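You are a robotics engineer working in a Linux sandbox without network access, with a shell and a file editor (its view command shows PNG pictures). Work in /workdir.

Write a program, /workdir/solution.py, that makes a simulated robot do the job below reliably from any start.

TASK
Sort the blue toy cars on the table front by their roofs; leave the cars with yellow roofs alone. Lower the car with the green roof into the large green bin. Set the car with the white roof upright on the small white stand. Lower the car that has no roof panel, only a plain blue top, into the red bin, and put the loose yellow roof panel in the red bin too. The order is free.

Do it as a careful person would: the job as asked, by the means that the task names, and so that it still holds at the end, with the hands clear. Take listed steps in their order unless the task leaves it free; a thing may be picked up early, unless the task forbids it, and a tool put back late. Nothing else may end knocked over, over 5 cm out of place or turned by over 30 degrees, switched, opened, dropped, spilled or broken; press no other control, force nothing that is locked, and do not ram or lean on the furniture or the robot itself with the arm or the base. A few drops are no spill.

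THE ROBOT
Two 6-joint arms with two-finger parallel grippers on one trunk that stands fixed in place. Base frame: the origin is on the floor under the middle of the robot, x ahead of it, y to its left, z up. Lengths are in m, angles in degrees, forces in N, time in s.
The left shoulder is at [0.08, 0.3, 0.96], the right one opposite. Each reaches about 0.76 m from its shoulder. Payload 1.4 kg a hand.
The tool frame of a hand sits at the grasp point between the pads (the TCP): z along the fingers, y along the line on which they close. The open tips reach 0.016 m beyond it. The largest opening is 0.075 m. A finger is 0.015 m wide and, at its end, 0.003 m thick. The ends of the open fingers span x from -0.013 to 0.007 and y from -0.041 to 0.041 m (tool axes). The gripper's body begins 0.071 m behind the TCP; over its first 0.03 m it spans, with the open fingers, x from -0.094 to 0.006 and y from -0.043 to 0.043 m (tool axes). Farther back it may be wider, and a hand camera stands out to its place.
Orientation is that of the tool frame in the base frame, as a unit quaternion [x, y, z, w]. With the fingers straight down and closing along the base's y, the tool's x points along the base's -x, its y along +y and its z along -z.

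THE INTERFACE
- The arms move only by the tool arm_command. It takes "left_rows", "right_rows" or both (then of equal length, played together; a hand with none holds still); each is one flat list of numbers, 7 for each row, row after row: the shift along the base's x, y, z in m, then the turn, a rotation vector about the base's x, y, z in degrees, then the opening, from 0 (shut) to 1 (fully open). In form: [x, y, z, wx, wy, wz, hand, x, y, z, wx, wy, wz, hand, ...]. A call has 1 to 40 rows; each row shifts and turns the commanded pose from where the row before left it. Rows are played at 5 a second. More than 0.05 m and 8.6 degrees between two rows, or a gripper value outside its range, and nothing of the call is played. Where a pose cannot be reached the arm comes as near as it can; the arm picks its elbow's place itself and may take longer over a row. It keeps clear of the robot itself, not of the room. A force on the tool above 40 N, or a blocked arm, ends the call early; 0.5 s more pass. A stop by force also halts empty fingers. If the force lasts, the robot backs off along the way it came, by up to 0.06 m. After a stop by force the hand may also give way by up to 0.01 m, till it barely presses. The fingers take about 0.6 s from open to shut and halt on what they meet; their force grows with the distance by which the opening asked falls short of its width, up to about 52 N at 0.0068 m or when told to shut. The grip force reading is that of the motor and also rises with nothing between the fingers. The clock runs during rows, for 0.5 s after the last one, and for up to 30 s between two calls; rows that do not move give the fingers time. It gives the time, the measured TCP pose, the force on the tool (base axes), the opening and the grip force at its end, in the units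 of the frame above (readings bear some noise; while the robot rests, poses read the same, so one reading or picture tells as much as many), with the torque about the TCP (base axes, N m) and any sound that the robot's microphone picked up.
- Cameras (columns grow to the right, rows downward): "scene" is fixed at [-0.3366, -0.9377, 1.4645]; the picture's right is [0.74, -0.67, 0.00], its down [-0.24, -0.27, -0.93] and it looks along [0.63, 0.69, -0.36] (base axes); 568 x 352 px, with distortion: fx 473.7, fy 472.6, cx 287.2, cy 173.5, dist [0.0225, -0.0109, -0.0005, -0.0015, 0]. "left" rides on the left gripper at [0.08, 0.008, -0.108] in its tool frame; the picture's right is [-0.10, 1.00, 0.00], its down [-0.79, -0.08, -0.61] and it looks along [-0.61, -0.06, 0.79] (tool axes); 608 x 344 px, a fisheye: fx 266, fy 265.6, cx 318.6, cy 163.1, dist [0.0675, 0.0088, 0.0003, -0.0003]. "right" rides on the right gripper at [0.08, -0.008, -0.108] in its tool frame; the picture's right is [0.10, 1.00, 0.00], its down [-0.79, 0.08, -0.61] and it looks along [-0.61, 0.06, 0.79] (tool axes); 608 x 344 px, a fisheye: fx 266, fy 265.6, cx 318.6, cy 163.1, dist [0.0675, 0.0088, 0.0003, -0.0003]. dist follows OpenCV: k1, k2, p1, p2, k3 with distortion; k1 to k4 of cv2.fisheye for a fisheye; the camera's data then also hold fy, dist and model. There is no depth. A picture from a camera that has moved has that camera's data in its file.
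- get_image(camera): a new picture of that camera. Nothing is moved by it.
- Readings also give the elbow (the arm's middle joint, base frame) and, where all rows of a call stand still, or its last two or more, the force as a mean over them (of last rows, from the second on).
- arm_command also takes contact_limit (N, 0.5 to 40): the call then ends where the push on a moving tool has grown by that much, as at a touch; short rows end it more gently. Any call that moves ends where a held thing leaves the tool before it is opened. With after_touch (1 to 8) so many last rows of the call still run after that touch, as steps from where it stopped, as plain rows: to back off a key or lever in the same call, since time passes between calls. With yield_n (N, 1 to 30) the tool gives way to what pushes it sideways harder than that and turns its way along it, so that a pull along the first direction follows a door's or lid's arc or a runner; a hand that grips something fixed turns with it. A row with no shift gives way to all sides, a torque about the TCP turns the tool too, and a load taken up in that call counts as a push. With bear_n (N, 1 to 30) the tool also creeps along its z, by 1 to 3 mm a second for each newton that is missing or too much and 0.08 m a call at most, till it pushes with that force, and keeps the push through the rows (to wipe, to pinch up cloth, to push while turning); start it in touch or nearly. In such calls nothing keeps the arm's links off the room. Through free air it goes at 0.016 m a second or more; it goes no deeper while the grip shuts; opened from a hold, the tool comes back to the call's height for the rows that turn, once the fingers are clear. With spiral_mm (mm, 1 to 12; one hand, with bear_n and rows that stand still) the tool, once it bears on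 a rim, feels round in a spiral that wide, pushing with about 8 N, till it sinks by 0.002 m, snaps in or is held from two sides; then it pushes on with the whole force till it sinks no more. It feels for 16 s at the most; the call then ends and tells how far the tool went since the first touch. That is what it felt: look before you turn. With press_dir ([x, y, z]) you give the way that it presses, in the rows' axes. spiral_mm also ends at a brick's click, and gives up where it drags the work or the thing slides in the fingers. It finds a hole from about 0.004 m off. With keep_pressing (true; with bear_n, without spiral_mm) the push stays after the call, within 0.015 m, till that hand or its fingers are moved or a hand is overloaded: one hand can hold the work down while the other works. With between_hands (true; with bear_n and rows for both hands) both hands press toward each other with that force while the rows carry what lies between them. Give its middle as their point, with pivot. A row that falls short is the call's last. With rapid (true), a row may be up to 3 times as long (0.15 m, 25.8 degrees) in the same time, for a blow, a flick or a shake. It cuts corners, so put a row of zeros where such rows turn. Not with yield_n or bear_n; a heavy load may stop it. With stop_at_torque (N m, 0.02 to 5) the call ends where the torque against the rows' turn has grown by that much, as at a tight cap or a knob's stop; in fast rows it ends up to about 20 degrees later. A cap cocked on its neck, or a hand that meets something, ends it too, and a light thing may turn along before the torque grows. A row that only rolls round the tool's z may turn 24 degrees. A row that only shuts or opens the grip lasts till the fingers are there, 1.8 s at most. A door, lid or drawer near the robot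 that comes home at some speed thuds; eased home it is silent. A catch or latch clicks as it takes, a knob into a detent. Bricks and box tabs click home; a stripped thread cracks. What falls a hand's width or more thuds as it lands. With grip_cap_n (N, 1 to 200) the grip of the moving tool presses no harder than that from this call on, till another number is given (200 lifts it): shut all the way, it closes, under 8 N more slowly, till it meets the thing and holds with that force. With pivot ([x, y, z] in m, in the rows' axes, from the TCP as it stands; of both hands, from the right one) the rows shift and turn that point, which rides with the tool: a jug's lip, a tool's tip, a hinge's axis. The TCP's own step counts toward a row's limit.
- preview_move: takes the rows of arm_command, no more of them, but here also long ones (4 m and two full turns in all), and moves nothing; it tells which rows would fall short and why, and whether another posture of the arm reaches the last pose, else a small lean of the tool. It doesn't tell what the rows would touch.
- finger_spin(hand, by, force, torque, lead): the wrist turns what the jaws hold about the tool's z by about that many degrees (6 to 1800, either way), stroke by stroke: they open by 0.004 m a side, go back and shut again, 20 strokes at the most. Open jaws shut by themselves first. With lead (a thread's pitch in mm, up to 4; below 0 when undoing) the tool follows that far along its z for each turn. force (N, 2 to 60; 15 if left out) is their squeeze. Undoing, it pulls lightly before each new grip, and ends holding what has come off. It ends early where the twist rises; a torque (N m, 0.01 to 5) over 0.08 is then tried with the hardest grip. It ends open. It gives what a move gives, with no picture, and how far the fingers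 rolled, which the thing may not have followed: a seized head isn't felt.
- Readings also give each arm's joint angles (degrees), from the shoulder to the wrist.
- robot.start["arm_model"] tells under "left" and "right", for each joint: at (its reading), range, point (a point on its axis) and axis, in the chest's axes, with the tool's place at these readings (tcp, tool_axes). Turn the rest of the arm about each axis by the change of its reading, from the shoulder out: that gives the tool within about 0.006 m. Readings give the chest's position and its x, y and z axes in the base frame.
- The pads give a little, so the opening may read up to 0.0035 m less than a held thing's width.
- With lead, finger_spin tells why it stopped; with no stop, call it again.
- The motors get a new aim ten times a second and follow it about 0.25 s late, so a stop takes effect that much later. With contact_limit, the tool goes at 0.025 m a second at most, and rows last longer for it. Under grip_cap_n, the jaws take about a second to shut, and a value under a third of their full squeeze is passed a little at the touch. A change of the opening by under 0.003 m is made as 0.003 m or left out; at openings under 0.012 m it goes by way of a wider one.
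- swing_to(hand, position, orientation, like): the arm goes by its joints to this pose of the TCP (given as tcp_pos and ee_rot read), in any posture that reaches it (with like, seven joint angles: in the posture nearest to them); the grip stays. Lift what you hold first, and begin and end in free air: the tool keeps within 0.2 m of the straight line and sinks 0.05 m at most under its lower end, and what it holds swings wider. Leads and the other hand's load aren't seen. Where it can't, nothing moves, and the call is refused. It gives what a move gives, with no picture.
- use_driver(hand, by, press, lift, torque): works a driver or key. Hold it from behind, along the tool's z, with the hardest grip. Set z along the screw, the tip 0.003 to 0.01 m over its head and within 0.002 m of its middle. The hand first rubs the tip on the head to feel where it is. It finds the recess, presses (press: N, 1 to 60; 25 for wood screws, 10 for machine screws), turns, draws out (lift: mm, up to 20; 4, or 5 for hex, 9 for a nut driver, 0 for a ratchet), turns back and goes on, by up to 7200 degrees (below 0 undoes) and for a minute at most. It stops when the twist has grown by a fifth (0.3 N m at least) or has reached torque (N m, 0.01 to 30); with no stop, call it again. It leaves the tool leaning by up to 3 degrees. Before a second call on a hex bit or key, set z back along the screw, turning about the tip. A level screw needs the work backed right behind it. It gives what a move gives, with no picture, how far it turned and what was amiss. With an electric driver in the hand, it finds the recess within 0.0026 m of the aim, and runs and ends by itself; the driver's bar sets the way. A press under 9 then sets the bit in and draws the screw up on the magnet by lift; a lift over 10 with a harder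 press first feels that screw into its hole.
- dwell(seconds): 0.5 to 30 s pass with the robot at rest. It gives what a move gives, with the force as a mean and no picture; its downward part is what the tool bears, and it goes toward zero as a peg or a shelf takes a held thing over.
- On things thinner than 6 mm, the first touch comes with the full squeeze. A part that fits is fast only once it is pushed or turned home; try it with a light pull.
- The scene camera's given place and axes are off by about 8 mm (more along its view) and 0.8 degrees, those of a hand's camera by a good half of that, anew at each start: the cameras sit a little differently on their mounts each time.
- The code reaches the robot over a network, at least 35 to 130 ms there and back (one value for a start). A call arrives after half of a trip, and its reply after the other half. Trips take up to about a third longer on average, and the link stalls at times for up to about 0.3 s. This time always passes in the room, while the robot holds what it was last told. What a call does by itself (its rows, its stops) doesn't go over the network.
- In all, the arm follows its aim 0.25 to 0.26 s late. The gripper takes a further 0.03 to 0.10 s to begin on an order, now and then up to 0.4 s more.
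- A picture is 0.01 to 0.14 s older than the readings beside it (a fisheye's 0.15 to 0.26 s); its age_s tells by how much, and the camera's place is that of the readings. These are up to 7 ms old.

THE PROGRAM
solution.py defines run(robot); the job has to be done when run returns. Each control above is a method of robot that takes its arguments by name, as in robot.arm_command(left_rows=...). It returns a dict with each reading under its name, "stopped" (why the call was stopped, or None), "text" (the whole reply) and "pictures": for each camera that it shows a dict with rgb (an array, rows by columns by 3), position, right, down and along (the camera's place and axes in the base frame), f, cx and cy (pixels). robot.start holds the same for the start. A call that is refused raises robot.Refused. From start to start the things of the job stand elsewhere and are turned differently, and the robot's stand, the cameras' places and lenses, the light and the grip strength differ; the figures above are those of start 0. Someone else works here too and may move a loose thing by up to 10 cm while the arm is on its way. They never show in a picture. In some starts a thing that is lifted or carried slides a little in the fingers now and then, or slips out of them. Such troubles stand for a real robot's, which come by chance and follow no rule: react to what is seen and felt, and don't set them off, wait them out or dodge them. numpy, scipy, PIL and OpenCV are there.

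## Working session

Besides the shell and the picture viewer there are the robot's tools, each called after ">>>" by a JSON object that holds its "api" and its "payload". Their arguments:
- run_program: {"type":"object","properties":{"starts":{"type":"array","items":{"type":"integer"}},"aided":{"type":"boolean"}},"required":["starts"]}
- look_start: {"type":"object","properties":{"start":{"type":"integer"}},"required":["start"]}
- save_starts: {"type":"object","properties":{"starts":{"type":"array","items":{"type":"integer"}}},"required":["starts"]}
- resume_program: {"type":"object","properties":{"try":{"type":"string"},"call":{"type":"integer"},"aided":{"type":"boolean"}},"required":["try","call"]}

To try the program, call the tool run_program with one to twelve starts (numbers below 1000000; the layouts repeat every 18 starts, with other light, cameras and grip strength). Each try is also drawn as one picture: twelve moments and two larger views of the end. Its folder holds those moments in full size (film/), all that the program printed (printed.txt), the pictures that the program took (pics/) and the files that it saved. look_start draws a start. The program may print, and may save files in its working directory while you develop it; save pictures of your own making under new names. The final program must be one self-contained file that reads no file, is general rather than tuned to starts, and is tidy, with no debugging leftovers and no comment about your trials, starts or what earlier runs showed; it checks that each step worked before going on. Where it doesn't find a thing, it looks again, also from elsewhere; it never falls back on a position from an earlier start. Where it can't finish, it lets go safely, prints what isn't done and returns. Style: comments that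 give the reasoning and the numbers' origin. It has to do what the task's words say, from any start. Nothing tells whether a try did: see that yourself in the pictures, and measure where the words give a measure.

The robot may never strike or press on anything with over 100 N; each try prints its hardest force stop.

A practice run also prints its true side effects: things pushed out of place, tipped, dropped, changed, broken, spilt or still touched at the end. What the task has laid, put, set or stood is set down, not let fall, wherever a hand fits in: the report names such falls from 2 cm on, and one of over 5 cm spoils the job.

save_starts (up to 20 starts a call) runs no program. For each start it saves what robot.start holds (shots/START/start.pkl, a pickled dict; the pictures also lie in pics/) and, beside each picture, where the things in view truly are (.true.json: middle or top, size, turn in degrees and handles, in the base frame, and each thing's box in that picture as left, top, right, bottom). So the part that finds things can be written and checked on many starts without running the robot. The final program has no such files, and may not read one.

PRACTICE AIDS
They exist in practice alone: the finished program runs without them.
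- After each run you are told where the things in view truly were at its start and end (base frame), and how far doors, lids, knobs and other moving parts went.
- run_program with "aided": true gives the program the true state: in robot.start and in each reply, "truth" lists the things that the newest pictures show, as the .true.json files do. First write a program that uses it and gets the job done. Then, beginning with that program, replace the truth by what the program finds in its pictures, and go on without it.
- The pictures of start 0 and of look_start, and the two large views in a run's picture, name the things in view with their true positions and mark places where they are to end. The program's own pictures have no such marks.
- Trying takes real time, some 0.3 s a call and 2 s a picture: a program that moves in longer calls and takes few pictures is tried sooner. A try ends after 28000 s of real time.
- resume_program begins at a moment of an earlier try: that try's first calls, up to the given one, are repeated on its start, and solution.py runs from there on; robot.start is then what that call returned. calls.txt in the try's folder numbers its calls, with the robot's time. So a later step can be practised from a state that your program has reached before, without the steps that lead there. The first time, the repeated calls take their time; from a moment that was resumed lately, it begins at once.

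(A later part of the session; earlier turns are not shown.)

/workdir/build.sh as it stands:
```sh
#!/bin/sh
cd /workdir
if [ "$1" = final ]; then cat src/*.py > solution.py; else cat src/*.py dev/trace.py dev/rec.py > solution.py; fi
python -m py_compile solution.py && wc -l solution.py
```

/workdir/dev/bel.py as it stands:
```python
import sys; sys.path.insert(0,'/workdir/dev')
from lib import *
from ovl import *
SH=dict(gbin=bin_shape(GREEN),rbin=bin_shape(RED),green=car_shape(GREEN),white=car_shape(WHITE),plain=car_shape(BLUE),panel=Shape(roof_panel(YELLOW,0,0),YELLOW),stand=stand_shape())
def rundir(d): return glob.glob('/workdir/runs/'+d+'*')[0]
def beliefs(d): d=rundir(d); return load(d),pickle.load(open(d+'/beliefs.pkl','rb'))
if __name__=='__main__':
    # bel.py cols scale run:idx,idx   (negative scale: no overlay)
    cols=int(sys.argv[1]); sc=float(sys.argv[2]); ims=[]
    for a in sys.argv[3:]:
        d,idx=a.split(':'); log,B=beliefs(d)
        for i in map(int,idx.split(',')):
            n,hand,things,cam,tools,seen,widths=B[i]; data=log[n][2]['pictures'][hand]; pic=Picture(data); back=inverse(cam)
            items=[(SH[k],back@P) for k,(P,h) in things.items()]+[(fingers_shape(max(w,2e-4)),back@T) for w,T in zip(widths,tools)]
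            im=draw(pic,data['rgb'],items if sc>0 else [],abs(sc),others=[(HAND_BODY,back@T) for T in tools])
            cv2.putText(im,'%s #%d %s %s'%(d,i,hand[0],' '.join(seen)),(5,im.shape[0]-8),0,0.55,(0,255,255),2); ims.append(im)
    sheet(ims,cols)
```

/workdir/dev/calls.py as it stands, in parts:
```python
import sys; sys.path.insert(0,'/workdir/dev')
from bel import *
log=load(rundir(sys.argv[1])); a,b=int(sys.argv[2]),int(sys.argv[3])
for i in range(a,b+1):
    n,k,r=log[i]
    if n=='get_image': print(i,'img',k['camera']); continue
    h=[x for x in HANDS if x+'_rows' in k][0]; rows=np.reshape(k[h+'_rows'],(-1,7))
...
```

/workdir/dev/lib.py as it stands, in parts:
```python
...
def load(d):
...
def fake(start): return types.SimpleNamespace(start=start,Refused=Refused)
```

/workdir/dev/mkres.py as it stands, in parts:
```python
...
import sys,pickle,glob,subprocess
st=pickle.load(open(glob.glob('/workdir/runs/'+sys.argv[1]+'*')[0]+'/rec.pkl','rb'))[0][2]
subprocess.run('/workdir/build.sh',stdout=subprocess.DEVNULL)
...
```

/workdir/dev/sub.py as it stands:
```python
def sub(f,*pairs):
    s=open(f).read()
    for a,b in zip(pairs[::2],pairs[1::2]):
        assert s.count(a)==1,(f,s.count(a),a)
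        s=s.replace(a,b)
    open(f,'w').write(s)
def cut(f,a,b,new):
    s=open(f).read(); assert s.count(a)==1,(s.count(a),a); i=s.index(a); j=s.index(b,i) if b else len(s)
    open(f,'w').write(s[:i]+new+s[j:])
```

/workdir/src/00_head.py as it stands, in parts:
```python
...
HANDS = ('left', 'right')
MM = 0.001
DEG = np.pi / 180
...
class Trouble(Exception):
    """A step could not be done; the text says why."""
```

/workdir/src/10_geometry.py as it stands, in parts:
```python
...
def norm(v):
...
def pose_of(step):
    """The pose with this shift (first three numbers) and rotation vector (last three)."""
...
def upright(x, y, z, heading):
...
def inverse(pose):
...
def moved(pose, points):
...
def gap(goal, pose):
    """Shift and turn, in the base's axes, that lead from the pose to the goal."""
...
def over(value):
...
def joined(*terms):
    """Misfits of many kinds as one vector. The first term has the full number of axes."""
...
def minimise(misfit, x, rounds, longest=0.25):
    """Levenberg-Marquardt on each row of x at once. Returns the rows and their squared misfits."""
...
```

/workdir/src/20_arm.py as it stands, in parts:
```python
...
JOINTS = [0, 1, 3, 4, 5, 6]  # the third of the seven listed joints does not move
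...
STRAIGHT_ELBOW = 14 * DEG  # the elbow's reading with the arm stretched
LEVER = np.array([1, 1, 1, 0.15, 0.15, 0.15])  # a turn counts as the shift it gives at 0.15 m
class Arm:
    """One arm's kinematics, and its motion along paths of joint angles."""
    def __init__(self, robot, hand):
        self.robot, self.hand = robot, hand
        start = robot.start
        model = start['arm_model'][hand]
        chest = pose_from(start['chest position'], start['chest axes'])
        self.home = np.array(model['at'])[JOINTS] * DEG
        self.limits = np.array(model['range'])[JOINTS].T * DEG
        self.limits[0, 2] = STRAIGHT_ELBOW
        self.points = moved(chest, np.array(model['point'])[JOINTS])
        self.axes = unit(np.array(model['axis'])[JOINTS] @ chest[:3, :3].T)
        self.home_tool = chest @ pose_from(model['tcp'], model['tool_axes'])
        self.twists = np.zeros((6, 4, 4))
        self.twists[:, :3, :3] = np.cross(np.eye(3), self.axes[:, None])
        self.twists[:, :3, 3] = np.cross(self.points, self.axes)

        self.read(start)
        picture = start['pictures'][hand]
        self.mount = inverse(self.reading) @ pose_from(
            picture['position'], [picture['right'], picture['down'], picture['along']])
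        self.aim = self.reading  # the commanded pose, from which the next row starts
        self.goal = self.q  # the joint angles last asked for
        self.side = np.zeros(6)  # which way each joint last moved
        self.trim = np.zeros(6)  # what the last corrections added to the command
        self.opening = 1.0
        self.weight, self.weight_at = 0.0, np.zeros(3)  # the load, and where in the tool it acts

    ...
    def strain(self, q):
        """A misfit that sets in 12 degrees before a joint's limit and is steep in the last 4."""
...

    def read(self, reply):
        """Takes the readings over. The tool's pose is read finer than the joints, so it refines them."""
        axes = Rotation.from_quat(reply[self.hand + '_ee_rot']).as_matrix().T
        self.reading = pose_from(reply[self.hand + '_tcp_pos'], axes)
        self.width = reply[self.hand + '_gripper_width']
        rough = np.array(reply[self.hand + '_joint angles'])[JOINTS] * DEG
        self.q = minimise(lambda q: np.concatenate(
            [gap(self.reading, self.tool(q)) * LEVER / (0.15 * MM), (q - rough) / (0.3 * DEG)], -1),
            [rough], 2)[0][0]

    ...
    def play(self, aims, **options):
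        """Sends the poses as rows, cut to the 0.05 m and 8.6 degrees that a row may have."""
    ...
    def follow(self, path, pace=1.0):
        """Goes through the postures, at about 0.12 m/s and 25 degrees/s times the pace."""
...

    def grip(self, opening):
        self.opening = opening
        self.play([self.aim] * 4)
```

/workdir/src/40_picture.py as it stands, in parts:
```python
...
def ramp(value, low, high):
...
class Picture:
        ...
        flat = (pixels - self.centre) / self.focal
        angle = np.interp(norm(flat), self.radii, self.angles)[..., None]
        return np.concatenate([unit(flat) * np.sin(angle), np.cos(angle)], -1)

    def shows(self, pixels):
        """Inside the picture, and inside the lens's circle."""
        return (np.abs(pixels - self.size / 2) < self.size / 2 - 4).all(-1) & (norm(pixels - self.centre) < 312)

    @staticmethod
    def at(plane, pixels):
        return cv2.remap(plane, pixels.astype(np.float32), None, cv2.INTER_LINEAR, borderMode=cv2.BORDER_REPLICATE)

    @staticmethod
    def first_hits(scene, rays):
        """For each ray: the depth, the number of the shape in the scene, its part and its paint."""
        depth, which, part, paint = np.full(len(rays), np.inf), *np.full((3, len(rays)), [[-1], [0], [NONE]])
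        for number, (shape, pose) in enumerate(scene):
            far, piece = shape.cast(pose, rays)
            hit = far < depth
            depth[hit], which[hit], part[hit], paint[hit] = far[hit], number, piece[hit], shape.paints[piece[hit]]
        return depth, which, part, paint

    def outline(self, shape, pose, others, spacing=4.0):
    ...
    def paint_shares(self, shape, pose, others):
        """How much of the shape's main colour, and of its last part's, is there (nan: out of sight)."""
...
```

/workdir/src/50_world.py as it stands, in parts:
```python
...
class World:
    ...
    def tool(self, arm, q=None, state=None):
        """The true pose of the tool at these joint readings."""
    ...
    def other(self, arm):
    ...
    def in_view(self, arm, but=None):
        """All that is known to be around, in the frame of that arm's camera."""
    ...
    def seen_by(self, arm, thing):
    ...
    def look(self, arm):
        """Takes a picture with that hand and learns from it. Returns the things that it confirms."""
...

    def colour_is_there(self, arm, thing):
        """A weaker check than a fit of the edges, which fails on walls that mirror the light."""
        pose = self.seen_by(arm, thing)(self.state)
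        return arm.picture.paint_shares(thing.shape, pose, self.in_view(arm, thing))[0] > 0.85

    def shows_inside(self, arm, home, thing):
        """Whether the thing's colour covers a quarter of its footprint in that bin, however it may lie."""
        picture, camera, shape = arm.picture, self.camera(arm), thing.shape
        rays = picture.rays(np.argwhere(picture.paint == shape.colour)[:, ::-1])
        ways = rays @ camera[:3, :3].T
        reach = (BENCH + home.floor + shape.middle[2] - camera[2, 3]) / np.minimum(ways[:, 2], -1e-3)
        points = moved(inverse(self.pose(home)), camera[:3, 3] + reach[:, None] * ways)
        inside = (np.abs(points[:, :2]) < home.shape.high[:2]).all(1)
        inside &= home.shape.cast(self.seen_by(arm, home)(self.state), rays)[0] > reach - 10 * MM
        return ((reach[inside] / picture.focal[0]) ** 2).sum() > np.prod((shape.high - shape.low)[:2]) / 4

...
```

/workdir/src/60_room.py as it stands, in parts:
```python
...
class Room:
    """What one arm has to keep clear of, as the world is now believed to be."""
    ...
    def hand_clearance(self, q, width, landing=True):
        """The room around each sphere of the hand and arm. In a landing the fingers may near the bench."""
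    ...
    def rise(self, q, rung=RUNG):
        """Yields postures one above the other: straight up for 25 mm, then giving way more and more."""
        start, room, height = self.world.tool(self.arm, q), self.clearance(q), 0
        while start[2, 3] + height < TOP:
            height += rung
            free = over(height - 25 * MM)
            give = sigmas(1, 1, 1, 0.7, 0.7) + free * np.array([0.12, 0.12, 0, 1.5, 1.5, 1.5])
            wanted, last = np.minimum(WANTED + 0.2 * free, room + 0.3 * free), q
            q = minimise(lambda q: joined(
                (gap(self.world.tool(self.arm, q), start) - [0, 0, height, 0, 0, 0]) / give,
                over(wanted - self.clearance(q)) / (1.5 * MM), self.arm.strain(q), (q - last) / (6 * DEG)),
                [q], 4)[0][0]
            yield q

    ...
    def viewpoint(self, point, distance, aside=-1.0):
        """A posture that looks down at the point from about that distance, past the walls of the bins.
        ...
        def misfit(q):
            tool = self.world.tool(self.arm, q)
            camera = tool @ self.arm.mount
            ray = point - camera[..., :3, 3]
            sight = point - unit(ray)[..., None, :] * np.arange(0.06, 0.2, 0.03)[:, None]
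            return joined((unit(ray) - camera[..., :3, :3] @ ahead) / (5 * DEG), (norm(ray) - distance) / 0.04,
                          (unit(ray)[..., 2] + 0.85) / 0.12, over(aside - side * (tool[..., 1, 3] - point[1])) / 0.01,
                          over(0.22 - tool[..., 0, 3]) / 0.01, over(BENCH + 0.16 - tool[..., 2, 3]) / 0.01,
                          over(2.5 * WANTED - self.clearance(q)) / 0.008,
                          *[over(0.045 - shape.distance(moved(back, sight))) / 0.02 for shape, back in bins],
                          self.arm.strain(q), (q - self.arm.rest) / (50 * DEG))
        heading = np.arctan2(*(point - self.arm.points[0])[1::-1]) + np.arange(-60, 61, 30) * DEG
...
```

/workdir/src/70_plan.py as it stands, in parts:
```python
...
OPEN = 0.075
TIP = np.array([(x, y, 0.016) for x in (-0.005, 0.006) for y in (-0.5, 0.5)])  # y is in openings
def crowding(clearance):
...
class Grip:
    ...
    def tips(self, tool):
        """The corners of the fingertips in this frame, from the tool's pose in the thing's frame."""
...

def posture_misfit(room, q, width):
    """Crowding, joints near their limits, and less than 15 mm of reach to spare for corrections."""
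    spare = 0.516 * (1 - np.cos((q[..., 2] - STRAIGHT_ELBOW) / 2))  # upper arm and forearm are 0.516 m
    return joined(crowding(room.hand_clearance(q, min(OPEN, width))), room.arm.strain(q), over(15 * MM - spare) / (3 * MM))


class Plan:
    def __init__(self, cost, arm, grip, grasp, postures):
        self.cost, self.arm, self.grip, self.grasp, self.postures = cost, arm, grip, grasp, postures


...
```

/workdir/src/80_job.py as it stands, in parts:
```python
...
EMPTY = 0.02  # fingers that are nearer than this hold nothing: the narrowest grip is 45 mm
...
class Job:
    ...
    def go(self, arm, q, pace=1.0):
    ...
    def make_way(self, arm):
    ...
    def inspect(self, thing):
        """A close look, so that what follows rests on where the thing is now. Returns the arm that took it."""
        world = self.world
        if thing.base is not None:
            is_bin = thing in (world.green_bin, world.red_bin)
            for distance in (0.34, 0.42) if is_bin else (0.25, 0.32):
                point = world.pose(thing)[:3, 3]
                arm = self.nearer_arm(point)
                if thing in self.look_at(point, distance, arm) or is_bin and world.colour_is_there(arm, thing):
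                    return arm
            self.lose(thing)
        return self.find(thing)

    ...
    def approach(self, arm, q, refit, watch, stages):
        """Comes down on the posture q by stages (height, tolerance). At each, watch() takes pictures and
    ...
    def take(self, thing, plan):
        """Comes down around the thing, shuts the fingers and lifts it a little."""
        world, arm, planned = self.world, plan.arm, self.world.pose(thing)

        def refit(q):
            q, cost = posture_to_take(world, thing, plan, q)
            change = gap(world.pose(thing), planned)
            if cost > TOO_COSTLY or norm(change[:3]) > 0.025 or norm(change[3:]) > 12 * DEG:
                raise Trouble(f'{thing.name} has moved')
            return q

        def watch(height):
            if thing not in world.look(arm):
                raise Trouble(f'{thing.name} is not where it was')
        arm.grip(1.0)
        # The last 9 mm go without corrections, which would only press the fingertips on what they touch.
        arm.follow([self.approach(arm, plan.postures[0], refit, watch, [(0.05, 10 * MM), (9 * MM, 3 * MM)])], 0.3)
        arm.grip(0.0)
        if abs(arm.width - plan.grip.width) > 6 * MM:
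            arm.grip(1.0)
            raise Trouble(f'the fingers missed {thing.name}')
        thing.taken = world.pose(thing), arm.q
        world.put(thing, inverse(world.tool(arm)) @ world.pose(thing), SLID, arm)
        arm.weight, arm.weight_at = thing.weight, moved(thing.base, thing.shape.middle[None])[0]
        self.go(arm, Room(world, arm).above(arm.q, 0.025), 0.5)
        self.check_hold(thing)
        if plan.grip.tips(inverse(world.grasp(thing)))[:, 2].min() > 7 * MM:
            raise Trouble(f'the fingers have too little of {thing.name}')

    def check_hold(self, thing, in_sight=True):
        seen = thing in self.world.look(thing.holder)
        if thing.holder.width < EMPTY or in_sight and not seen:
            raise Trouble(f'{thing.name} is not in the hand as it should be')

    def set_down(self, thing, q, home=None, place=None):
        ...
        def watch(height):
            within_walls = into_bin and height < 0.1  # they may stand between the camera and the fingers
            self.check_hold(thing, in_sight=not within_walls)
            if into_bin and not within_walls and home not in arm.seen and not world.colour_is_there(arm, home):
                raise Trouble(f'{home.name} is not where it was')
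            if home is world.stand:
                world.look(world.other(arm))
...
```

```bash
cd /workdir && export OMP_NUM_THREADS=1; cat > dev/elbow.py <<'E'
import sys; sys.path.insert(0,'/workdir/dev')
from lib import *
# the least commanded and read elbow angle of each call
for d in sys.argv[1:]:
    log=pickle.load(open(d+'/rec.pkl','rb')); st=log[0][2]; out=[]
    for h in HANDS:
        arm=Arm(fake(st),h); aim=arm.reading.copy(); q=arm.q
        for i,(n,k,r) in enumerate(log):
            if n!='arm_command' or h+'_rows' not in k: continue
            A=[]
            for row in np.reshape(k[h+'_rows'],(-1,7)):
                P=pose_of(np.r_[0,0,0,row[3:6]*DEG]); t=aim[:3,3]+row[:3]; aim=P@aim; aim[:3,3]=t; A.append(aim.copy())
            A=np.array(A); qe=np.array(r[h+'_joint angles'])[JOINTS]*DEG
            seeds=np.linspace(q,qe,len(A)); seeds[:,2]=np.maximum(seeds[:,2],0.6)
            Q,c=minimise(lambda q:gap(A[:,None],arm.tool(q))*LEVER/MM,seeds,12); q=qe
            if Q[:,2].min()<36*DEG or r['stopped']: out.append('%s%d:%.0f/%.0f F%.0f%s'%(h[0],i,Q[:,2].min()/DEG,qe[2]/DEG,norm(np.array(r[h+'_wrist_force'])),'!'*bool(r['stopped'])))
            if r['stopped']: arm.read(r); aim=arm.reading.copy()
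    print(d,*out)
E
python dev/elbow.py runs/020_start{1,10,12,16,17,15} runs/014_start14 runs/015_start7
```

```text
runs/020_start1 l93:25/26 F7 l95:21/44 F8 l118:24/21 F3 l119:23/27 F7 l121:21/34 F12 l123:36/38 F3 l127:27/24 F6 l129:22/54 F10 l138:29/27 F1 l140:30/38 F8 l144:31/32 F11 l146:31/32 F9 l147:34/43 F10 l164:33/33 F3 l174:34/35 F6 l176:34/35 F6 l195:33/31 F11 l197:34/42 F8 l205:35/35 F9 l207:25/52 F7 l218:30/31 F9 l220:33/38 F4 l233:31/31 F8 l235:23/21 F5 l237:25/21 F4 l238:22/35 F9 l239:35/36 F10 l241:34/34 F5 l242:35/35 F2 l244:36/41 F8 l248:32/31 F11 l249:34/51 F13 l254:29/28 F11 l256:31/39 F9 l268:33/33 F8 l270:24/32 F7 l272:24/35 F9 l273:34/34 F7 l274:34/34 F7 l275:35/35 F7 l281:28/27 F5 l283:23/54 F6 l324:24/27 F5 l327:27/30 F9 l328:29/30 F9 l329:29/31 F5 l330:28/30 F13 l331:28/30 F10 l332:27/29 F9 l333:28/29 F4 l336:28/30 F5 l337:28/30 F4 l338:28/29 F13 l339:28/29 F4 l340:28/29 F6 l341:28/29 F8 l342:28/29 F4 l345:28/30 F15 l346:27/29 F7 l349:29/32 F4 l350:30/32 F3 l352:30/32 F5 l353:25/27 F4 l356:22/41 F4 r26:29/30 F14 r28:33/40 F5 r35:33/33 F8 r37:24/51 F3 r57:35/33 F11 r69:27/81 F3 r299:25/34 F14 r301:34/37 F9 r311:34/31 F3 r313:25/24 F1 r355:29/87 F2
runs/020_start10 l65:34/39 F5 l157:25/84 F7 r187:24/29 F2! r188:29/29 F3 r190:23/23 F8! r191:24/24 F2 r192:20/24 F4! r193:23/28 F14 r194:22/133 F1 r236:24/34 F13 r237:32/35 F8 r240:35/40 F4 r250:35/38 F3
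runs/020_start12 l71:28/38 F6 l128:25/72 F7 r35:22/32 F7 r37:25/36 F5 r38:36/37 F1 r39:36/37 F1 r40:36/37 F2 r41:36/34 F3 r47:30/29 F6 r49:24/70 F5 r158:22/28 F4 r159:29/30 F7 r160:29/31 F1 r161:29/31 F8 r162:29/30 F4 r163:29/30 F3 r164:29/30 F14 r167:32/36 F7 r168:34/35 F8 r169:33/35 F6 r170:33/34 F15 r171:32/34 F7 r172:32/34 F4 r173:31/34 F5 r176:32/33 F4 r177:32/34 F14 r178:31/34 F5 r179:31/33 F13 r180:31/33 F6 r181:31/32 F3 r182:31/33 F8 r185:33/35 F4 r186:32/33 F2 r187:32/34 F2 r188:32/34 F4 r189:32/34 F8 r190:32/33 F8 r191:32/34 F2 r194:33/34 F5 r195:35/36 F2 r197:35/36 F1 r198:29/26 F11 r200:31/87 F2
runs/020_start16 l64:32/37 F7 r121:21/29 F6 r124:24/26 F2 r127:26/28 F13 r128:27/30 F15 r129:27/27 F2 r130:27/28 F6 r131:27/27 F13 r132:26/28 F8 r133:26/29 F3 r136:26/25 F3 r137:27/27 F5 r140:27/31 F7 r141:30/30 F7 r143:30/31 F2 r144:25/25 F12 r146:29/87 F2
runs/020_start17 r151:21/25 F4 r152:24/25 F6 r155:24/24 F11 r156:25/24 F8 r157:26/23 F6 r160:26/29 F3 r161:30/29 F1 r162:29/28 F10 r163:29/27 F3 r164:29/28 F5 r165:29/26 F6 r166:28/29 F12 r169:28/28 F4 r172:28/28 F4 r173:28/29 F6 r174:28/27 F3 r175:29/29 F6 r176:30/29 F13 r177:30/29 F7 r180:31/32 F4 r181:31/31 F8 r183:31/31 F6 r184:25/25 F4 r186:29/87 F2
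runs/020_start15 l76:33/32 F8 l78:35/39 F8 l83:34/33 F8 l85:23/25 F9 l87:23/37 F7 l93:25/22 F1 l95:22/60 F6 l114:21/27 F3 l116:23/34 F9 l117:33/34 F4 l119:35/41 F9 l123:28/27 F5 l125:24/61 F7 r34:23/34 F3 r36:34/54 F8 r55:32/32 F7 r57:35/41 F3 r62:35/33 F7 r64:30/62 F2 r144:23/29 F10 r147:31/35 F6 r156:31/32 F4 r158:36/87 F1
runs/014_start14 l72:29/29 F8 l74:31/34 F2 l75:35/36 F10 l76:34/35 F15 l82:29/26 F6 l84:34/63 F10 l90:34/36 F7 l92:34/41 F3 l104:30/48 F8 l130:29/69 F3 l180:29/30 F17 l183:32/38 F5 l185:36/36 F3 l214:34/34 F1 r27:23/31 F2 r28:30/26 F5 r29:32/31 F15 r30:30/29 F6 r31:31/30 F5 r33:30/40 F13 r39:32/31 F3 r41:21/27 F5 r42:25/27 F7 r45:28/57 F8 r155:23/30 F8 r157:32/40 F7 r165:35/35 F9 r167:24/36 F11
runs/015_start7 l85:28/39 F6 l99:36/86 F3 l138:34/34 F8 l146:33/32 F13 l148:25/59 F10 r112:28/29 F2 r115:31/67 F2 r127:27/30 F8 r130:33/67 F5 r178:21/29 F10 r181:28/30 F7 r182:29/31 F8 r183:28/30 F6 r184:28/29 F3 r187:27/29 F2 r188:27/28 F2 r189:27/28 F13 r190:27/28 F9 r191:27/28 F3 r192:26/28 F3 r193:26/28 F4 r196:26/29 F10 r197:26/28 F1 r198:26/27 F3 r199:26/29 F10 r200:26/29 F3 r201:26/29 F7 r202:26/30 F5 r205:30/30 F2 r206:31/32 F7 r208:31/31 F3 r209:25/26 F12 r212:30/86 F2
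```

```bash
cd /workdir && export OMP_NUM_THREADS=1; sed -n '184,192p' runs/020_start10/calls.txt | cut -c1-150; cat > /tmp/t.py <<'E'
import sys; sys.path.insert(0,'/workdir/dev')
from bel import *
log=load(rundir('020_start10'))
rows=np.reshape(log[187][1]['right_rows'],(-1,7))
open('/workdir/solution.py','w').write('''
import numpy as np, cv2
rows=np.array(%r)
def run(robot):
    for a,b in ((0,27),(27,30),(30,33),(33,37)):
        r=robot.arm_command(right_rows=rows[a:b].ravel().tolist())
        print(b,r['right_tcp_pos'],r['right_joint angles'],r['right_wrist_force'],r['left_wrist_force'],r['stopped'])
        for c in ('scene','left'): robot.get_image(camera=c)
        if r['stopped']: break
'''%rows.tolist())
E
python /tmp/t.py
```

```text
184 314.1 s arm_command
185 315.5 s arm_command
186 315.7 s get_image
187 324.9 s arm_command
188 326.2 s arm_command
189 330.2 s arm_command
190 332.8 s arm_command
191 334.2 s arm_command
192 336.2 s arm_command
```

>>> {"api": "resume_program", "payload": {"try": "020_start10", "call": 186}}

```text
start 10: the program ran to its end; ended at 326 s after 12 calls; force stops 0; side effects: car is still touched; car/roof is still touched; picture: runs/021_start10/film.png
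truly, at the start (base frame, m): toy car middle [0.475, -0.095, 0.885], turned -90.0 degrees; good parts bin middle [0.505, -0.25, 0.912], turned -90.0 degrees; toy car middle [0.475, -0.42, 0.885], turned -90.0 degrees; car stand top [0.687, 0.042, 0.888], turned -35.0 degrees; toy car middle [0.479, 0.158, 0.885], turned 54.0 degrees; reject bin middle [0.593, 0.416, 0.912], turned -69.0 degrees; car roof middle [0.486, 0.058, 0.853], turned -90.0 degrees; rear left wheel middle [0.459, 0.218, 0.867], turned to -9.4 degrees (shut 0.0, open 360.0); rear right wheel middle [0.416, 0.158, 0.867], turned to -20.0 degrees (shut 0.0, open 360.0); front left wheel middle [0.426, -0.457, 0.867], turned to 0.0 degrees (shut 0.0, open 360.0); car roof middle [0.492, -0.42, 0.911], turned -90.0 degrees; front left wheel middle [0.54, 0.159, 0.867], turned to -9.0 degrees (shut 0.0, open 360.0); front right wheel middle [0.498, 0.1, 0.867], turned to -24.7 degrees (shut 0.0, open 360.0); front left wheel middle [0.473, 0.575, 0.878], turned to 0.1 degrees (shut 0.0, open 360.0); bonnet screw middle [0.485, 0.612, 0.907], turned -90.0 degrees; car roof middle [0.532, 0.611, 0.933], turned -90.0 degrees
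truly, at the end (base frame, m): good parts bin middle [0.505, -0.25, 0.912], turned -90.0 degrees; toy car middle [0.681, 0.041, 0.971], turned -36.0 degrees; car stand top [0.687, 0.042, 0.888], turned -35.0 degrees; toy car middle [0.547, 0.355, 0.889], turned 113.0 degrees; reject bin middle [0.553, 0.366, 0.912], turned -70.0 degrees; car roof middle [0.689, 0.054, 0.999], turned -36.0 degrees; bonnet screw middle [0.662, 0.014, 0.978], turned -36.0 degrees; front left wheel middle [0.684, -0.02, 0.952], turned to 5.2 degrees (shut 0.0, open 360.0); front right wheel middle [0.625, 0.023, 0.948], turned to 0.0 degrees (shut 0.0, open 360.0); rear right wheel middle [0.683, 0.104, 0.956], turned to 0.1 degrees (shut 0.0, open 360.0); front right wheel middle [0.607, 0.341, 0.871], turned to -18.5 degrees (shut 0.0, open 360.0); rear right wheel middle [0.515, 0.301, 0.871], turned to -15.6 degrees (shut 0.0, open 360.0); first test roller middle [0.822, -0.265, 0.894], turned to 0.0 degrees (shut 0.0, open 360.0); second test roller middle [0.85, -0.265, 0.894], turned to 0.0 degrees (shut 0.0, open 360.0); third test roller middle [0.922, -0.265, 0.894], turned to 0.0 degrees (shut 0.0, open 360.0); fourth test roller middle [0.95, -0.265, 0.894], turned to 0.0 degrees (shut 0.0, open 360.0)
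truly, parts that move: rear left wheel turns from 0 (shut) to 360 (open) degrees: -9.4 at the start, -20.5 to 1 on the way, -20.5 at the end; rear right wheel turns from 0 (shut) to 360 (open) degrees: -20 at the start, -20 to 0 on the way, -2.1 at the end; front left wheel turns from 0 (shut) to 360 (open) degrees: 0 at the start, 0 to 0 on the way, 0 at the end; front left wheel turns from 0 (shut) to 360 (open) degrees: -9 at the start, -9 to -9 on the way, -9 at the end; front right wheel turns from 0 (shut) to 360 (open) degrees: -24.7 at the start, -24.7 to 1.9 on the way, 0 at the end; front left wheel turns from 0 (shut) to 360 (open) degrees: 0.1 at the start, 0.1 to 0.1 on the way, 0.1 at the end; front left wheel turns from 0 (shut) to 360 (open) degrees: 0 at the start, 0 to 0 on the way, 0 at the end; front right wheel turns from 0 (shut) to 360 (open) degrees: 0 at the start, 0 to 0 on the way, 0 at the end
27 [0.692, -0.0657, 1.1048] [14.9, 47.0, 0.0, 43.6, 12.3, 64.8, -9.6] [-0.1, 0.4, -1.1] [-3.4, 0.0, -1.3] None
30 [0.6814, 0.0184, 1.0896] [21.7, 56.8, 0.0, 29.7, 15.3, 64.1, -9.8] [-11.7, -4.8, -4.7] [-3.4, 1.2, -1.7] None
33 [0.6763, 0.048, 1.0505] [24.0, 64.2, 0.0, 21.7, 19.6, 63.4, -10.6] [-4.5, -2.7, -2.0] [-3.1, 0.6, -1.4] None
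37 [0.6778, 0.0486, 1.0111] [23.9, 64.4, 0.0, 28.2, 15.9, 62.7, -11.6] [15.1, 6.6, 0.2] [-3.3, 0.8, -1.0] None
```

```bash
cd /workdir && export OMP_NUM_THREADS=1; grep -B3 TROUBLE runs/020_start1/trace.txt | cut -c1-110; python dev/bel.py 3 0.75 020_start10:34 020_start1:$(grep -B1 TROUBLE runs/020_start1/trace.txt | grep -o 'look#[0-9]*' | tr -d 'look#' | paste -sd,)
```

```text
  look#48 call 139 l tcp [ 0.596 -0.074  0.964] w 74.9 gbin plain stand
  look#49 call 141 l tcp [ 0.594 -0.074  0.924] w 74.9 gbin plain stand
  look#50 call 145 l tcp [ 0.596 -0.075  0.955] w 50.9 plain gbin stand
TROUBLE the fingers have too little of the car with no roof panel
--
  look#56 call 165 l tcp [ 0.597 -0.077  0.963] w 74.9 gbin plain stand
  look#57 call 171 l tcp [ 0.596 -0.077  0.922] w 74.9 gbin plain stand
  look#58 call 175 l tcp [ 0.598 -0.077  0.943] w 49.9 plain gbin stand
TROUBLE the fingers have too little of the car with no roof panel
--
  look#74 call 234 l tcp [0.599 0.107 0.95 ] w 50.2 plain stand gbin
SET_DOWN plain
  look#75 call 236 l tcp [0.67  0.404 1.083] w 50.2 plain stand
TROUBLE the red bin is not where it wasTraceback (most recent call last):
  File "/workdir/dev/bel.py", line 13, in <module>
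    n,hand,things,cam,tools,seen,widths=B[i]; data=log[n][2]['pictures'][hand]; pic=Picture(data); back=inverse(cam)
                                        ~^^^
IndexError: list index out of range
```

View /workdir/v/a.png

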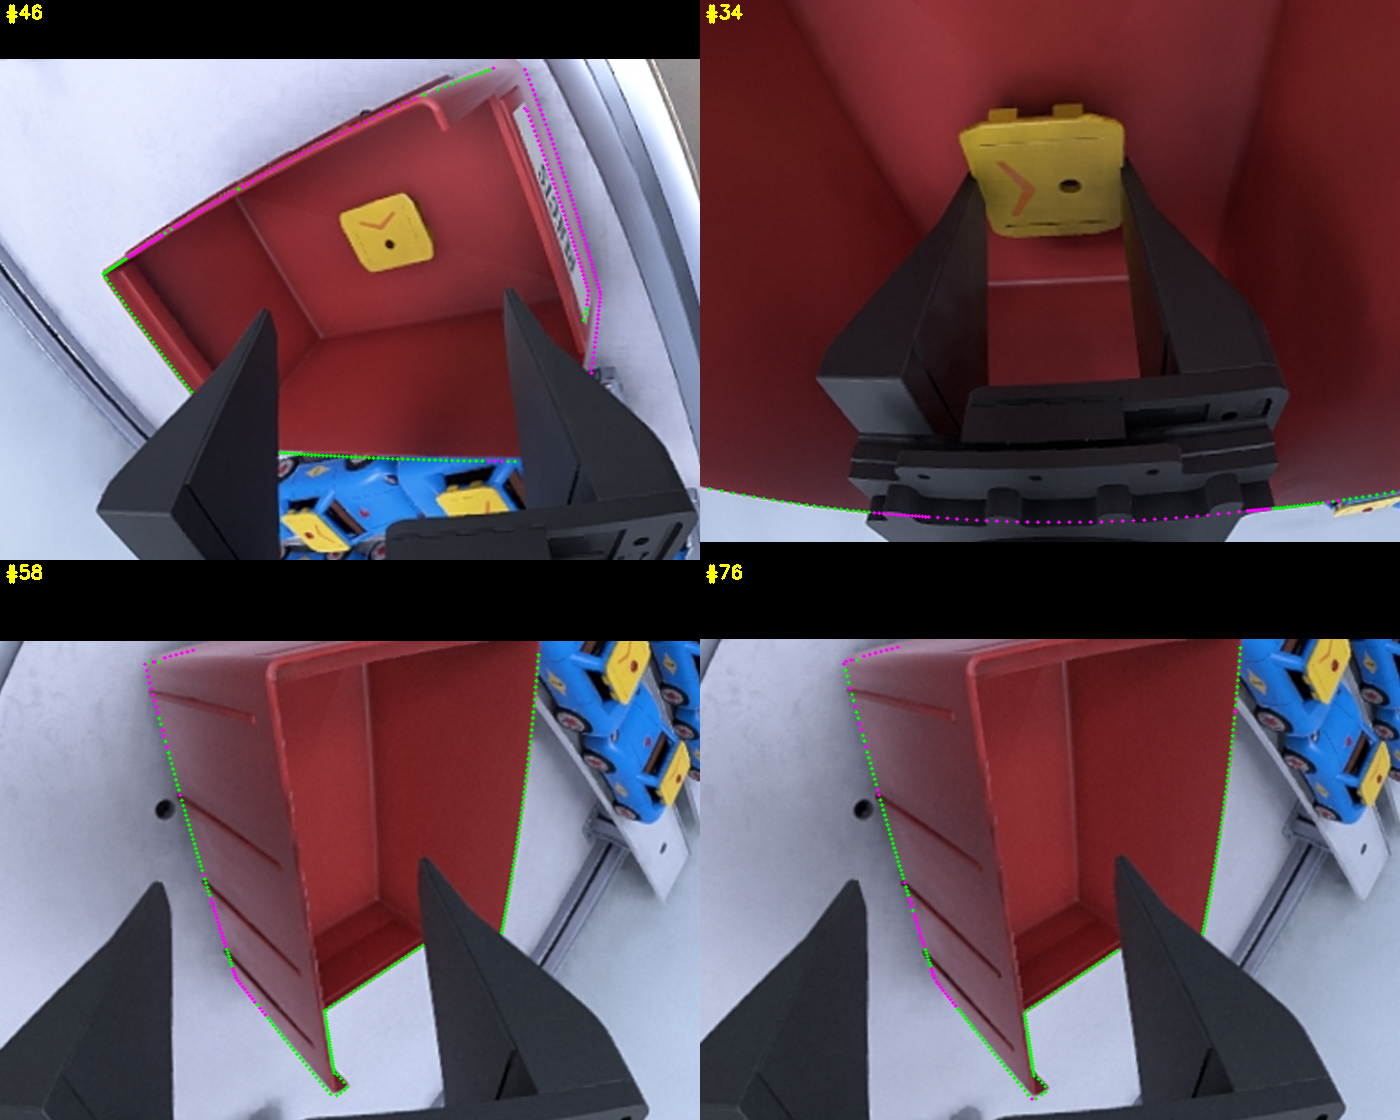

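```bash
cd /workdir && export OMP_NUM_THREADS=1; sed -i "s|def rundir(d): return glob.glob('/workdir/runs/'+d+'\*')\[0\]|def rundir(d): return sorted(glob.glob('/workdir/runs/'+d+'*'))[0]|" dev/bel.py; sed -i "s|glob.glob('/workdir/runs/'+sys.argv\[1\]+'\*')\[0\]|sorted(glob.glob('/workdir/runs/'+sys.argv[1]+'*'))[0]|" dev/mkres.py; rm v/a.png; python dev/bel.py 3 0.75 020_start10:34 020_start1:49,50,57,58,75; python dev/moves.py 020_start1 rbin 66 82 | cut -c1-120
```

```text
66 l False None [682. 393. 912.] hd -46 tilt 0 true (array([681., 392., 912.]), -46.0, 0)
67 l False None [682. 393. 912.] hd -46 tilt 0 true (array([681., 392., 912.]), -46.0, 0)
68 l False None [682. 393. 912.] hd -46 tilt 0 true (array([681., 392., 912.]), -46.0, 0)
69 l False None [682. 393. 912.] hd -46 tilt 0 true (array([681., 392., 912.]), -46.0, 0)
70 l False None [682. 393. 912.] hd -46 tilt 0 true (array([681., 392., 912.]), -46.0, 0)
71 l False None [682. 393. 912.] hd -46 tilt 0 true (array([681., 392., 912.]), -46.0, 0)
72 l False None [682. 393. 912.] hd -46 tilt 0 true (array([681., 392., 912.]), -46.0, 0)
73 l False None [682. 393. 912.] hd -46 tilt 0 true (array([681., 392., 912.]), -46.0, 0)
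74 l False None [682. 393. 912.] hd -46 tilt 0 true (array([681., 392., 912.]), -46.0, 0)
75 l False None [682. 393. 912.] hd -46 tilt 0 true (array([681., 392., 912.]), -46.0, 0)
76 l False None [682. 393. 912.] hd -46 tilt 0 true (array([681., 392., 912.]), -46.0, 0)
77 l False None [682. 393. 912.] hd -46 tilt 0 true (array([681., 392., 912.]), -46.0, 0)
78 l False None [682. 393. 912.] hd -46 tilt 0 true (array([681., 392., 912.]), -46.0, 0)
79 l True None [682. 393. 912.] hd -46 tilt 0 true (array([681., 392., 912.]), -46.0, 0)
80 l False None [682. 393. 912.] hd -46 tilt 0 true (array([681., 392., 912.]), -46.0, 0)
81 l False None [682. 393. 912.] hd -46 tilt 0 true (array([681., 392., 912.]), -46.0, 0)
82 l False None [682. 393. 912.] hd -46 tilt 0 true (array([681., 392., 912.]), -46.0, 0)
```

View /workdir/v/a.png

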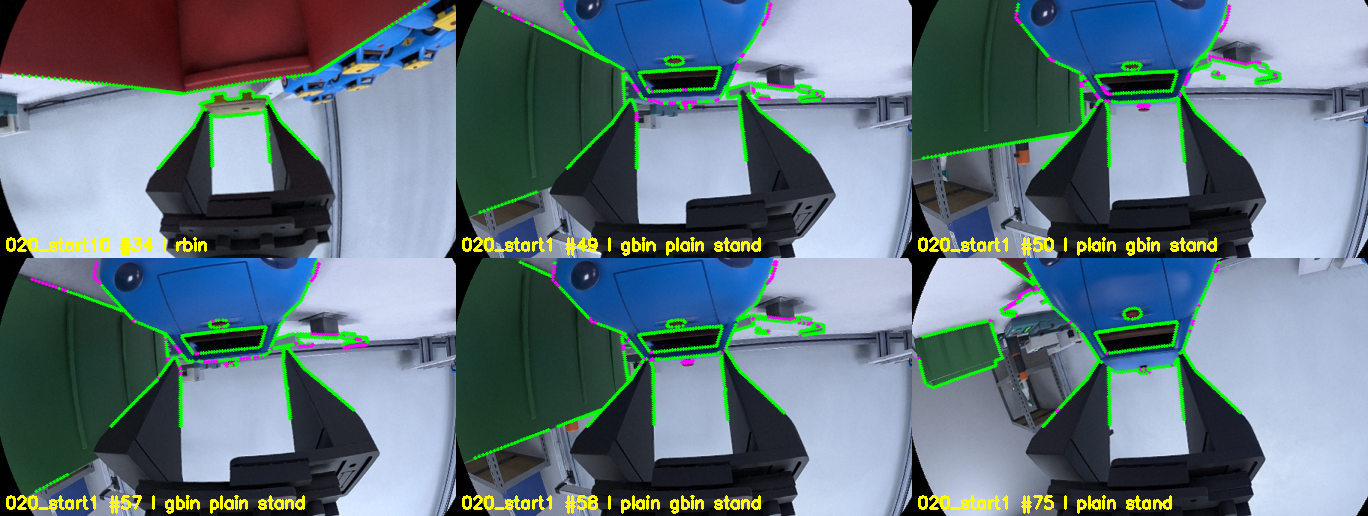

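```bash
cd /workdir && export OMP_NUM_THREADS=1; python dev/calls.py 020_start1 140 145; python dev/calls.py 020_start1 170 175; cat > dev/tips.py <<'E'
import sys; sys.path.insert(0,'/workdir/dev')
from bel import *
# fingertip height in the car before the grip and while held, from the believed tool and the believed / true car
for d in sys.argv[2:]:
  log,B=beliefs(d); k=sys.argv[1]; out=[]
  for i,(n,hand,things,cam,tools,seen,widths) in enumerate(B):
    if k not in things: continue
    held=things[k][1]==hand; nxt=i+1<len(B) and B[i+1][2].get(k,(0,0))[1]==hand
    if not(held or nxt): continue
    h=HANDS.index(hand); P=things[k][0]; L=inverse(P)@tools[h]; tips=moved(L,TIP*[1,widths[h],1])/MM
    c=moved(P,np.array([[0,0,0.0345]]))[0]; T=[t['centre'] for t in (log[n][2].get('truth') or []) if t['name']=='toy car']
    e=min((np.array(t)-c for t in T),key=norm)[2]/MM if T else np.nan
    out.append(('%.0f(%+.0f)w%.0f'%(tips[:,2].min(),e,widths[h]/MM)) if held else '| #%d lean %.0f x %.0f z %.1f:'%(i,np.arccos(-L[2,2])/DEG,tips[:,0].mean(),tips[:,2].min()))
  print(d,*out)
E
python dev/tips.py plain 020_start1 020_start10 020_start12 020_start13 020_start15 020_start16 020_start17 020_start47
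```

```text
140 t 295.7 l 5 rows d [ -1.7  -1.3 -25.4] rot [0.1 0.5 0.5] op 1.00 tcp [595.7 -76.9 928. ] w 74.9 g 0 F [-6.  6. -3.] 
141 img left
142 t 297.4 l 3 rows d [-0.2 -0.8 -8.8] rot [-0.1  0.1  0. ] op 1.00 tcp [596.2 -78.6 923.3] w 74.9 g 0 F [ 5. -3.  1.] 
143 t 299.1 l 4 rows d [0. 0. 0.] rot [0. 0. 0.] op 0.00 tcp [596.4 -77.8 926. ] w 50.9 g 56 F [ 6. -5.  2.] 
144 t 300.6 l 4 rows d [ 5.8 -1.9 36.3] rot [-1.1 -2.3  0. ] op 0.00 tcp [597.8 -78.3 959.5] w 50.9 g 55 F [-8.  7. -3.] 
145 img left
170 t 348.2 l 1 rows d [0.2 0.2 1.2] rot [-0.1 -0.1  0.1] op 1.00 tcp [598.4 -80.4 926.4] w 74.9 g 0 F [ 3. -1. -0.] 
171 img left
172 t 350.0 l 3 rows d [ 4.8  2.5 -0.4] rot [-1.1  0.  -0.2] op 1.00 tcp [600.1 -78.8 926.7] w 74.9 g 0 F [ 1. -1.  0.] 
173 t 351.8 l 4 rows d [0. 0. 0.] rot [0. 0. 0.] op 0.00 tcp [601.4 -78.8 927.1] w 49.9 g 57 F [ 7. -7.  1.] 
174 t 353.3 l 4 rows d [ 5.9 -0.3 33.6] rot [-0.9 -2.1  0.2] op 0.00 tcp [601.7 -77.8 947.7] w 49.9 g 56 F [-4.  3. -4.] 
175 img left
020_start1 | #21 lean 60 x -14 z 58.5: 47(-0)w55 47(-0)w55 47(-1)w55 47(-0)w55 | #49 lean 52 x -7 z 56.9: 57(+1)w51 57(+1)w51 57(+1)w51 57(+1)w51 | #57 lean 56 x -10 z 57.0: 59(+0)w50 59(+1)w50 59(+1)w50 58(+1)w50 | #65 lean 57 x -12 z 58.3: 50(+0)w54 50(-0)w54 50(+0)w54 50(+0)w54 | #73 lean 44 x -9 z 55.9: 54(-0)w50 54(-0)w50 54(-1)w50 54(+0)w50 54(+0)w50 | #83 lean 44 x -9 z 58.4: 50(+0)w53 50(-1)w53 50(-1)w53 50(-0)w53
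020_start10 | #23 lean 34 x -15 z 58.0: 48(-1)w51 48(-1)w51 48(+1)w51 48(-1)w51 | #51 lean 34 x -14 z 57.1: 47(-1)w51 47(-0)w51 47(-1)w51 47(-2)w51
020_start12 | #21 lean 32 x -11 z 57.3: 54(+1)w50 53(-0)w50 54(-0)w50 54(+1)w50 | #39 lean 32 x -16 z 56.6: 49(-1)w51 49(-1)w51 48(-1)w51 48(-1)w51
020_start13 | #33 lean 22 x -13 z 57.1: 48(-1)w51 48(-2)w51 47(-1)w51 47(-2)w51
020_start15 | #39 lean 14 x -9 z 56.8: 51(-2)w50 51(-2)w50 50(-1)w50 50(-2)w50
020_start16 | #32 lean 18 x -13 z 57.9: 48(-0)w51 48(-1)w51 48(-2)w51 48(-1)w51
020_start17 | #21 lean 31 x -13 z 59.3: 48(-0)w50 48(-0)w50 48(-0)w50 48(-1)w50 | #39 lean 48 x -13 z 56.8: 55(+0)w50 54(+0)w50 54(-1)w50 54(-1)w50
020_start47 | #21 lean 28 x -16 z 57.3: 49(-0)w51 49(-3)w51 50(-6)w51 50(-0)w51 | #39 lean 24 x -15 z 58.7: 49(-4)w51 49(-2)w51 48(-1)w51 48(-1)w51
```

```bash
cd /workdir && cat > /tmp/ed.py <<'E'
import sys; sys.path.insert(0,'/workdir/dev')
from sub import *
sub('src/20_arm.py',
"""        self.limits[0, 2] = STRAIGHT_ELBOW
""","""        # With the elbow nearer to straight, the joints' friction can read as 40 N and stop the arm.
        self.limits[0, 2] = STRAIGHT_ELBOW + 9 * DEG
""",
"""    def read(self, reply):
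""",'''    @staticmethod
    def stretch(q):
        """A misfit for less than 15 mm of reach to spare. Upper arm and forearm are 0.516 m together."""
        return over(15 * MM - 0.516 * (1 - np.cos((q[..., 2] - STRAIGHT_ELBOW) / 2))) / (3 * MM)

    def read(self, reply):
''',
"""    def grip(self, opening):
""",'''    def sink(self, q):
        """The last millimetres down to q. Friction may swallow half of them, so they are made up for;
        if the hand rests on something, the soft arm turns that into 3 N at the most."""
        self.follow([q], 0.3)
        for _ in range(2):
            short = self.reading[2, 3] - self.tool(q)[2, 3]
            if short > 2.5 * MM:
                self.play([upright(0, 0, -min(short, 6 * MM), 0) @ self.aim])

    def grip(self, opening):
''')
cut('src/70_plan.py','def posture_misfit','class Plan','''def posture_misfit(room, q, width):
    return joined(crowding(room.hand_clearance(q, min(OPEN, width))), room.arm.strain(q), room.arm.stretch(q))


''')
sub('src/60_room.py',"""self.arm.strain(q), (q - last) / (6 * DEG)),
                [q], 4)[0][0]""","""self.arm.strain(q), (q - last) / (6 * DEG),
                self.arm.stretch(q) * ramp(free, 0, 0.05)), [q], 4)[0][0]""",
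"self.arm.strain(q), (q - self.arm.rest) / (50 * DEG))","self.arm.strain(q), self.arm.stretch(q), (q - self.arm.rest) / (50 * DEG))")
cut('src/50_world.py','    def colour_is_there','    def shows_inside','''    def bin_shows(self, arm, home):
        """Whether the bin was in its place in that arm's last picture. Its colour will do for that,
        since a fit of the edges fails on walls that mirror the light."""
        pose = self.seen_by(arm, home)(self.state)
        return home in arm.seen or arm.picture.paint_shares(home.shape, pose, self.in_view(arm, home))[0] > 0.85

''')
sub('src/80_job.py',"world.colour_is_there(arm, thing)","world.bin_shows(arm, thing)",
"""        # The last 9 mm go without corrections, which would only press the fingertips on what they touch.
        arm.follow([self.approach(arm, plan.postures[0], refit, watch, [(0.05, 10 * MM), (9 * MM, 3 * MM)])], 0.3)
""","""        arm.sink(self.approach(arm, plan.postures[0], refit, watch, [(0.05, 10 * MM), (9 * MM, 3 * MM)]))
""",
"""        seen = thing in self.world.look(thing.holder)
        if thing.holder.width < EMPTY or in_sight and not seen:
            raise Trouble(f'{thing.name} is not in the hand as it should be')
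""",'''        """The opening tells that the thing is still there, the picture how it hangs. The panel may show
        no more than its edge, but is too small for that to matter."""
        seen = thing in self.world.look(thing.holder)
        if thing.holder.width < EMPTY or in_sight and not seen and thing is not self.world.panel:
            raise Trouble(f'{thing.name} is not in the hand as it should be')

    def check_bin(self, arm, home):
        """The bin may have been moved meanwhile. If the load hides it, the other hand has a look."""
        world, helper = self.world, self.world.other(arm)
        if not world.bin_shows(arm, home):
            self.go(helper, Room(world, helper).viewpoint(world.pose(home)[:3, 3], 0.4), 1.5)
            world.look(helper)
            there = world.bin_shows(helper, home)
            self.make_way(helper)
            if not there:
                raise Trouble(f'{home.name} is not where it was')
''',
"""            if into_bin and not within_walls and home not in arm.seen and not world.colour_is_there(arm, home):
                raise Trouble(f'{home.name} is not where it was')
""","""            if into_bin and not within_walls:
                self.check_bin(arm, home)
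""")
E
python /tmp/ed.py && ./build.sh
```

```text
1702 solution.py
```

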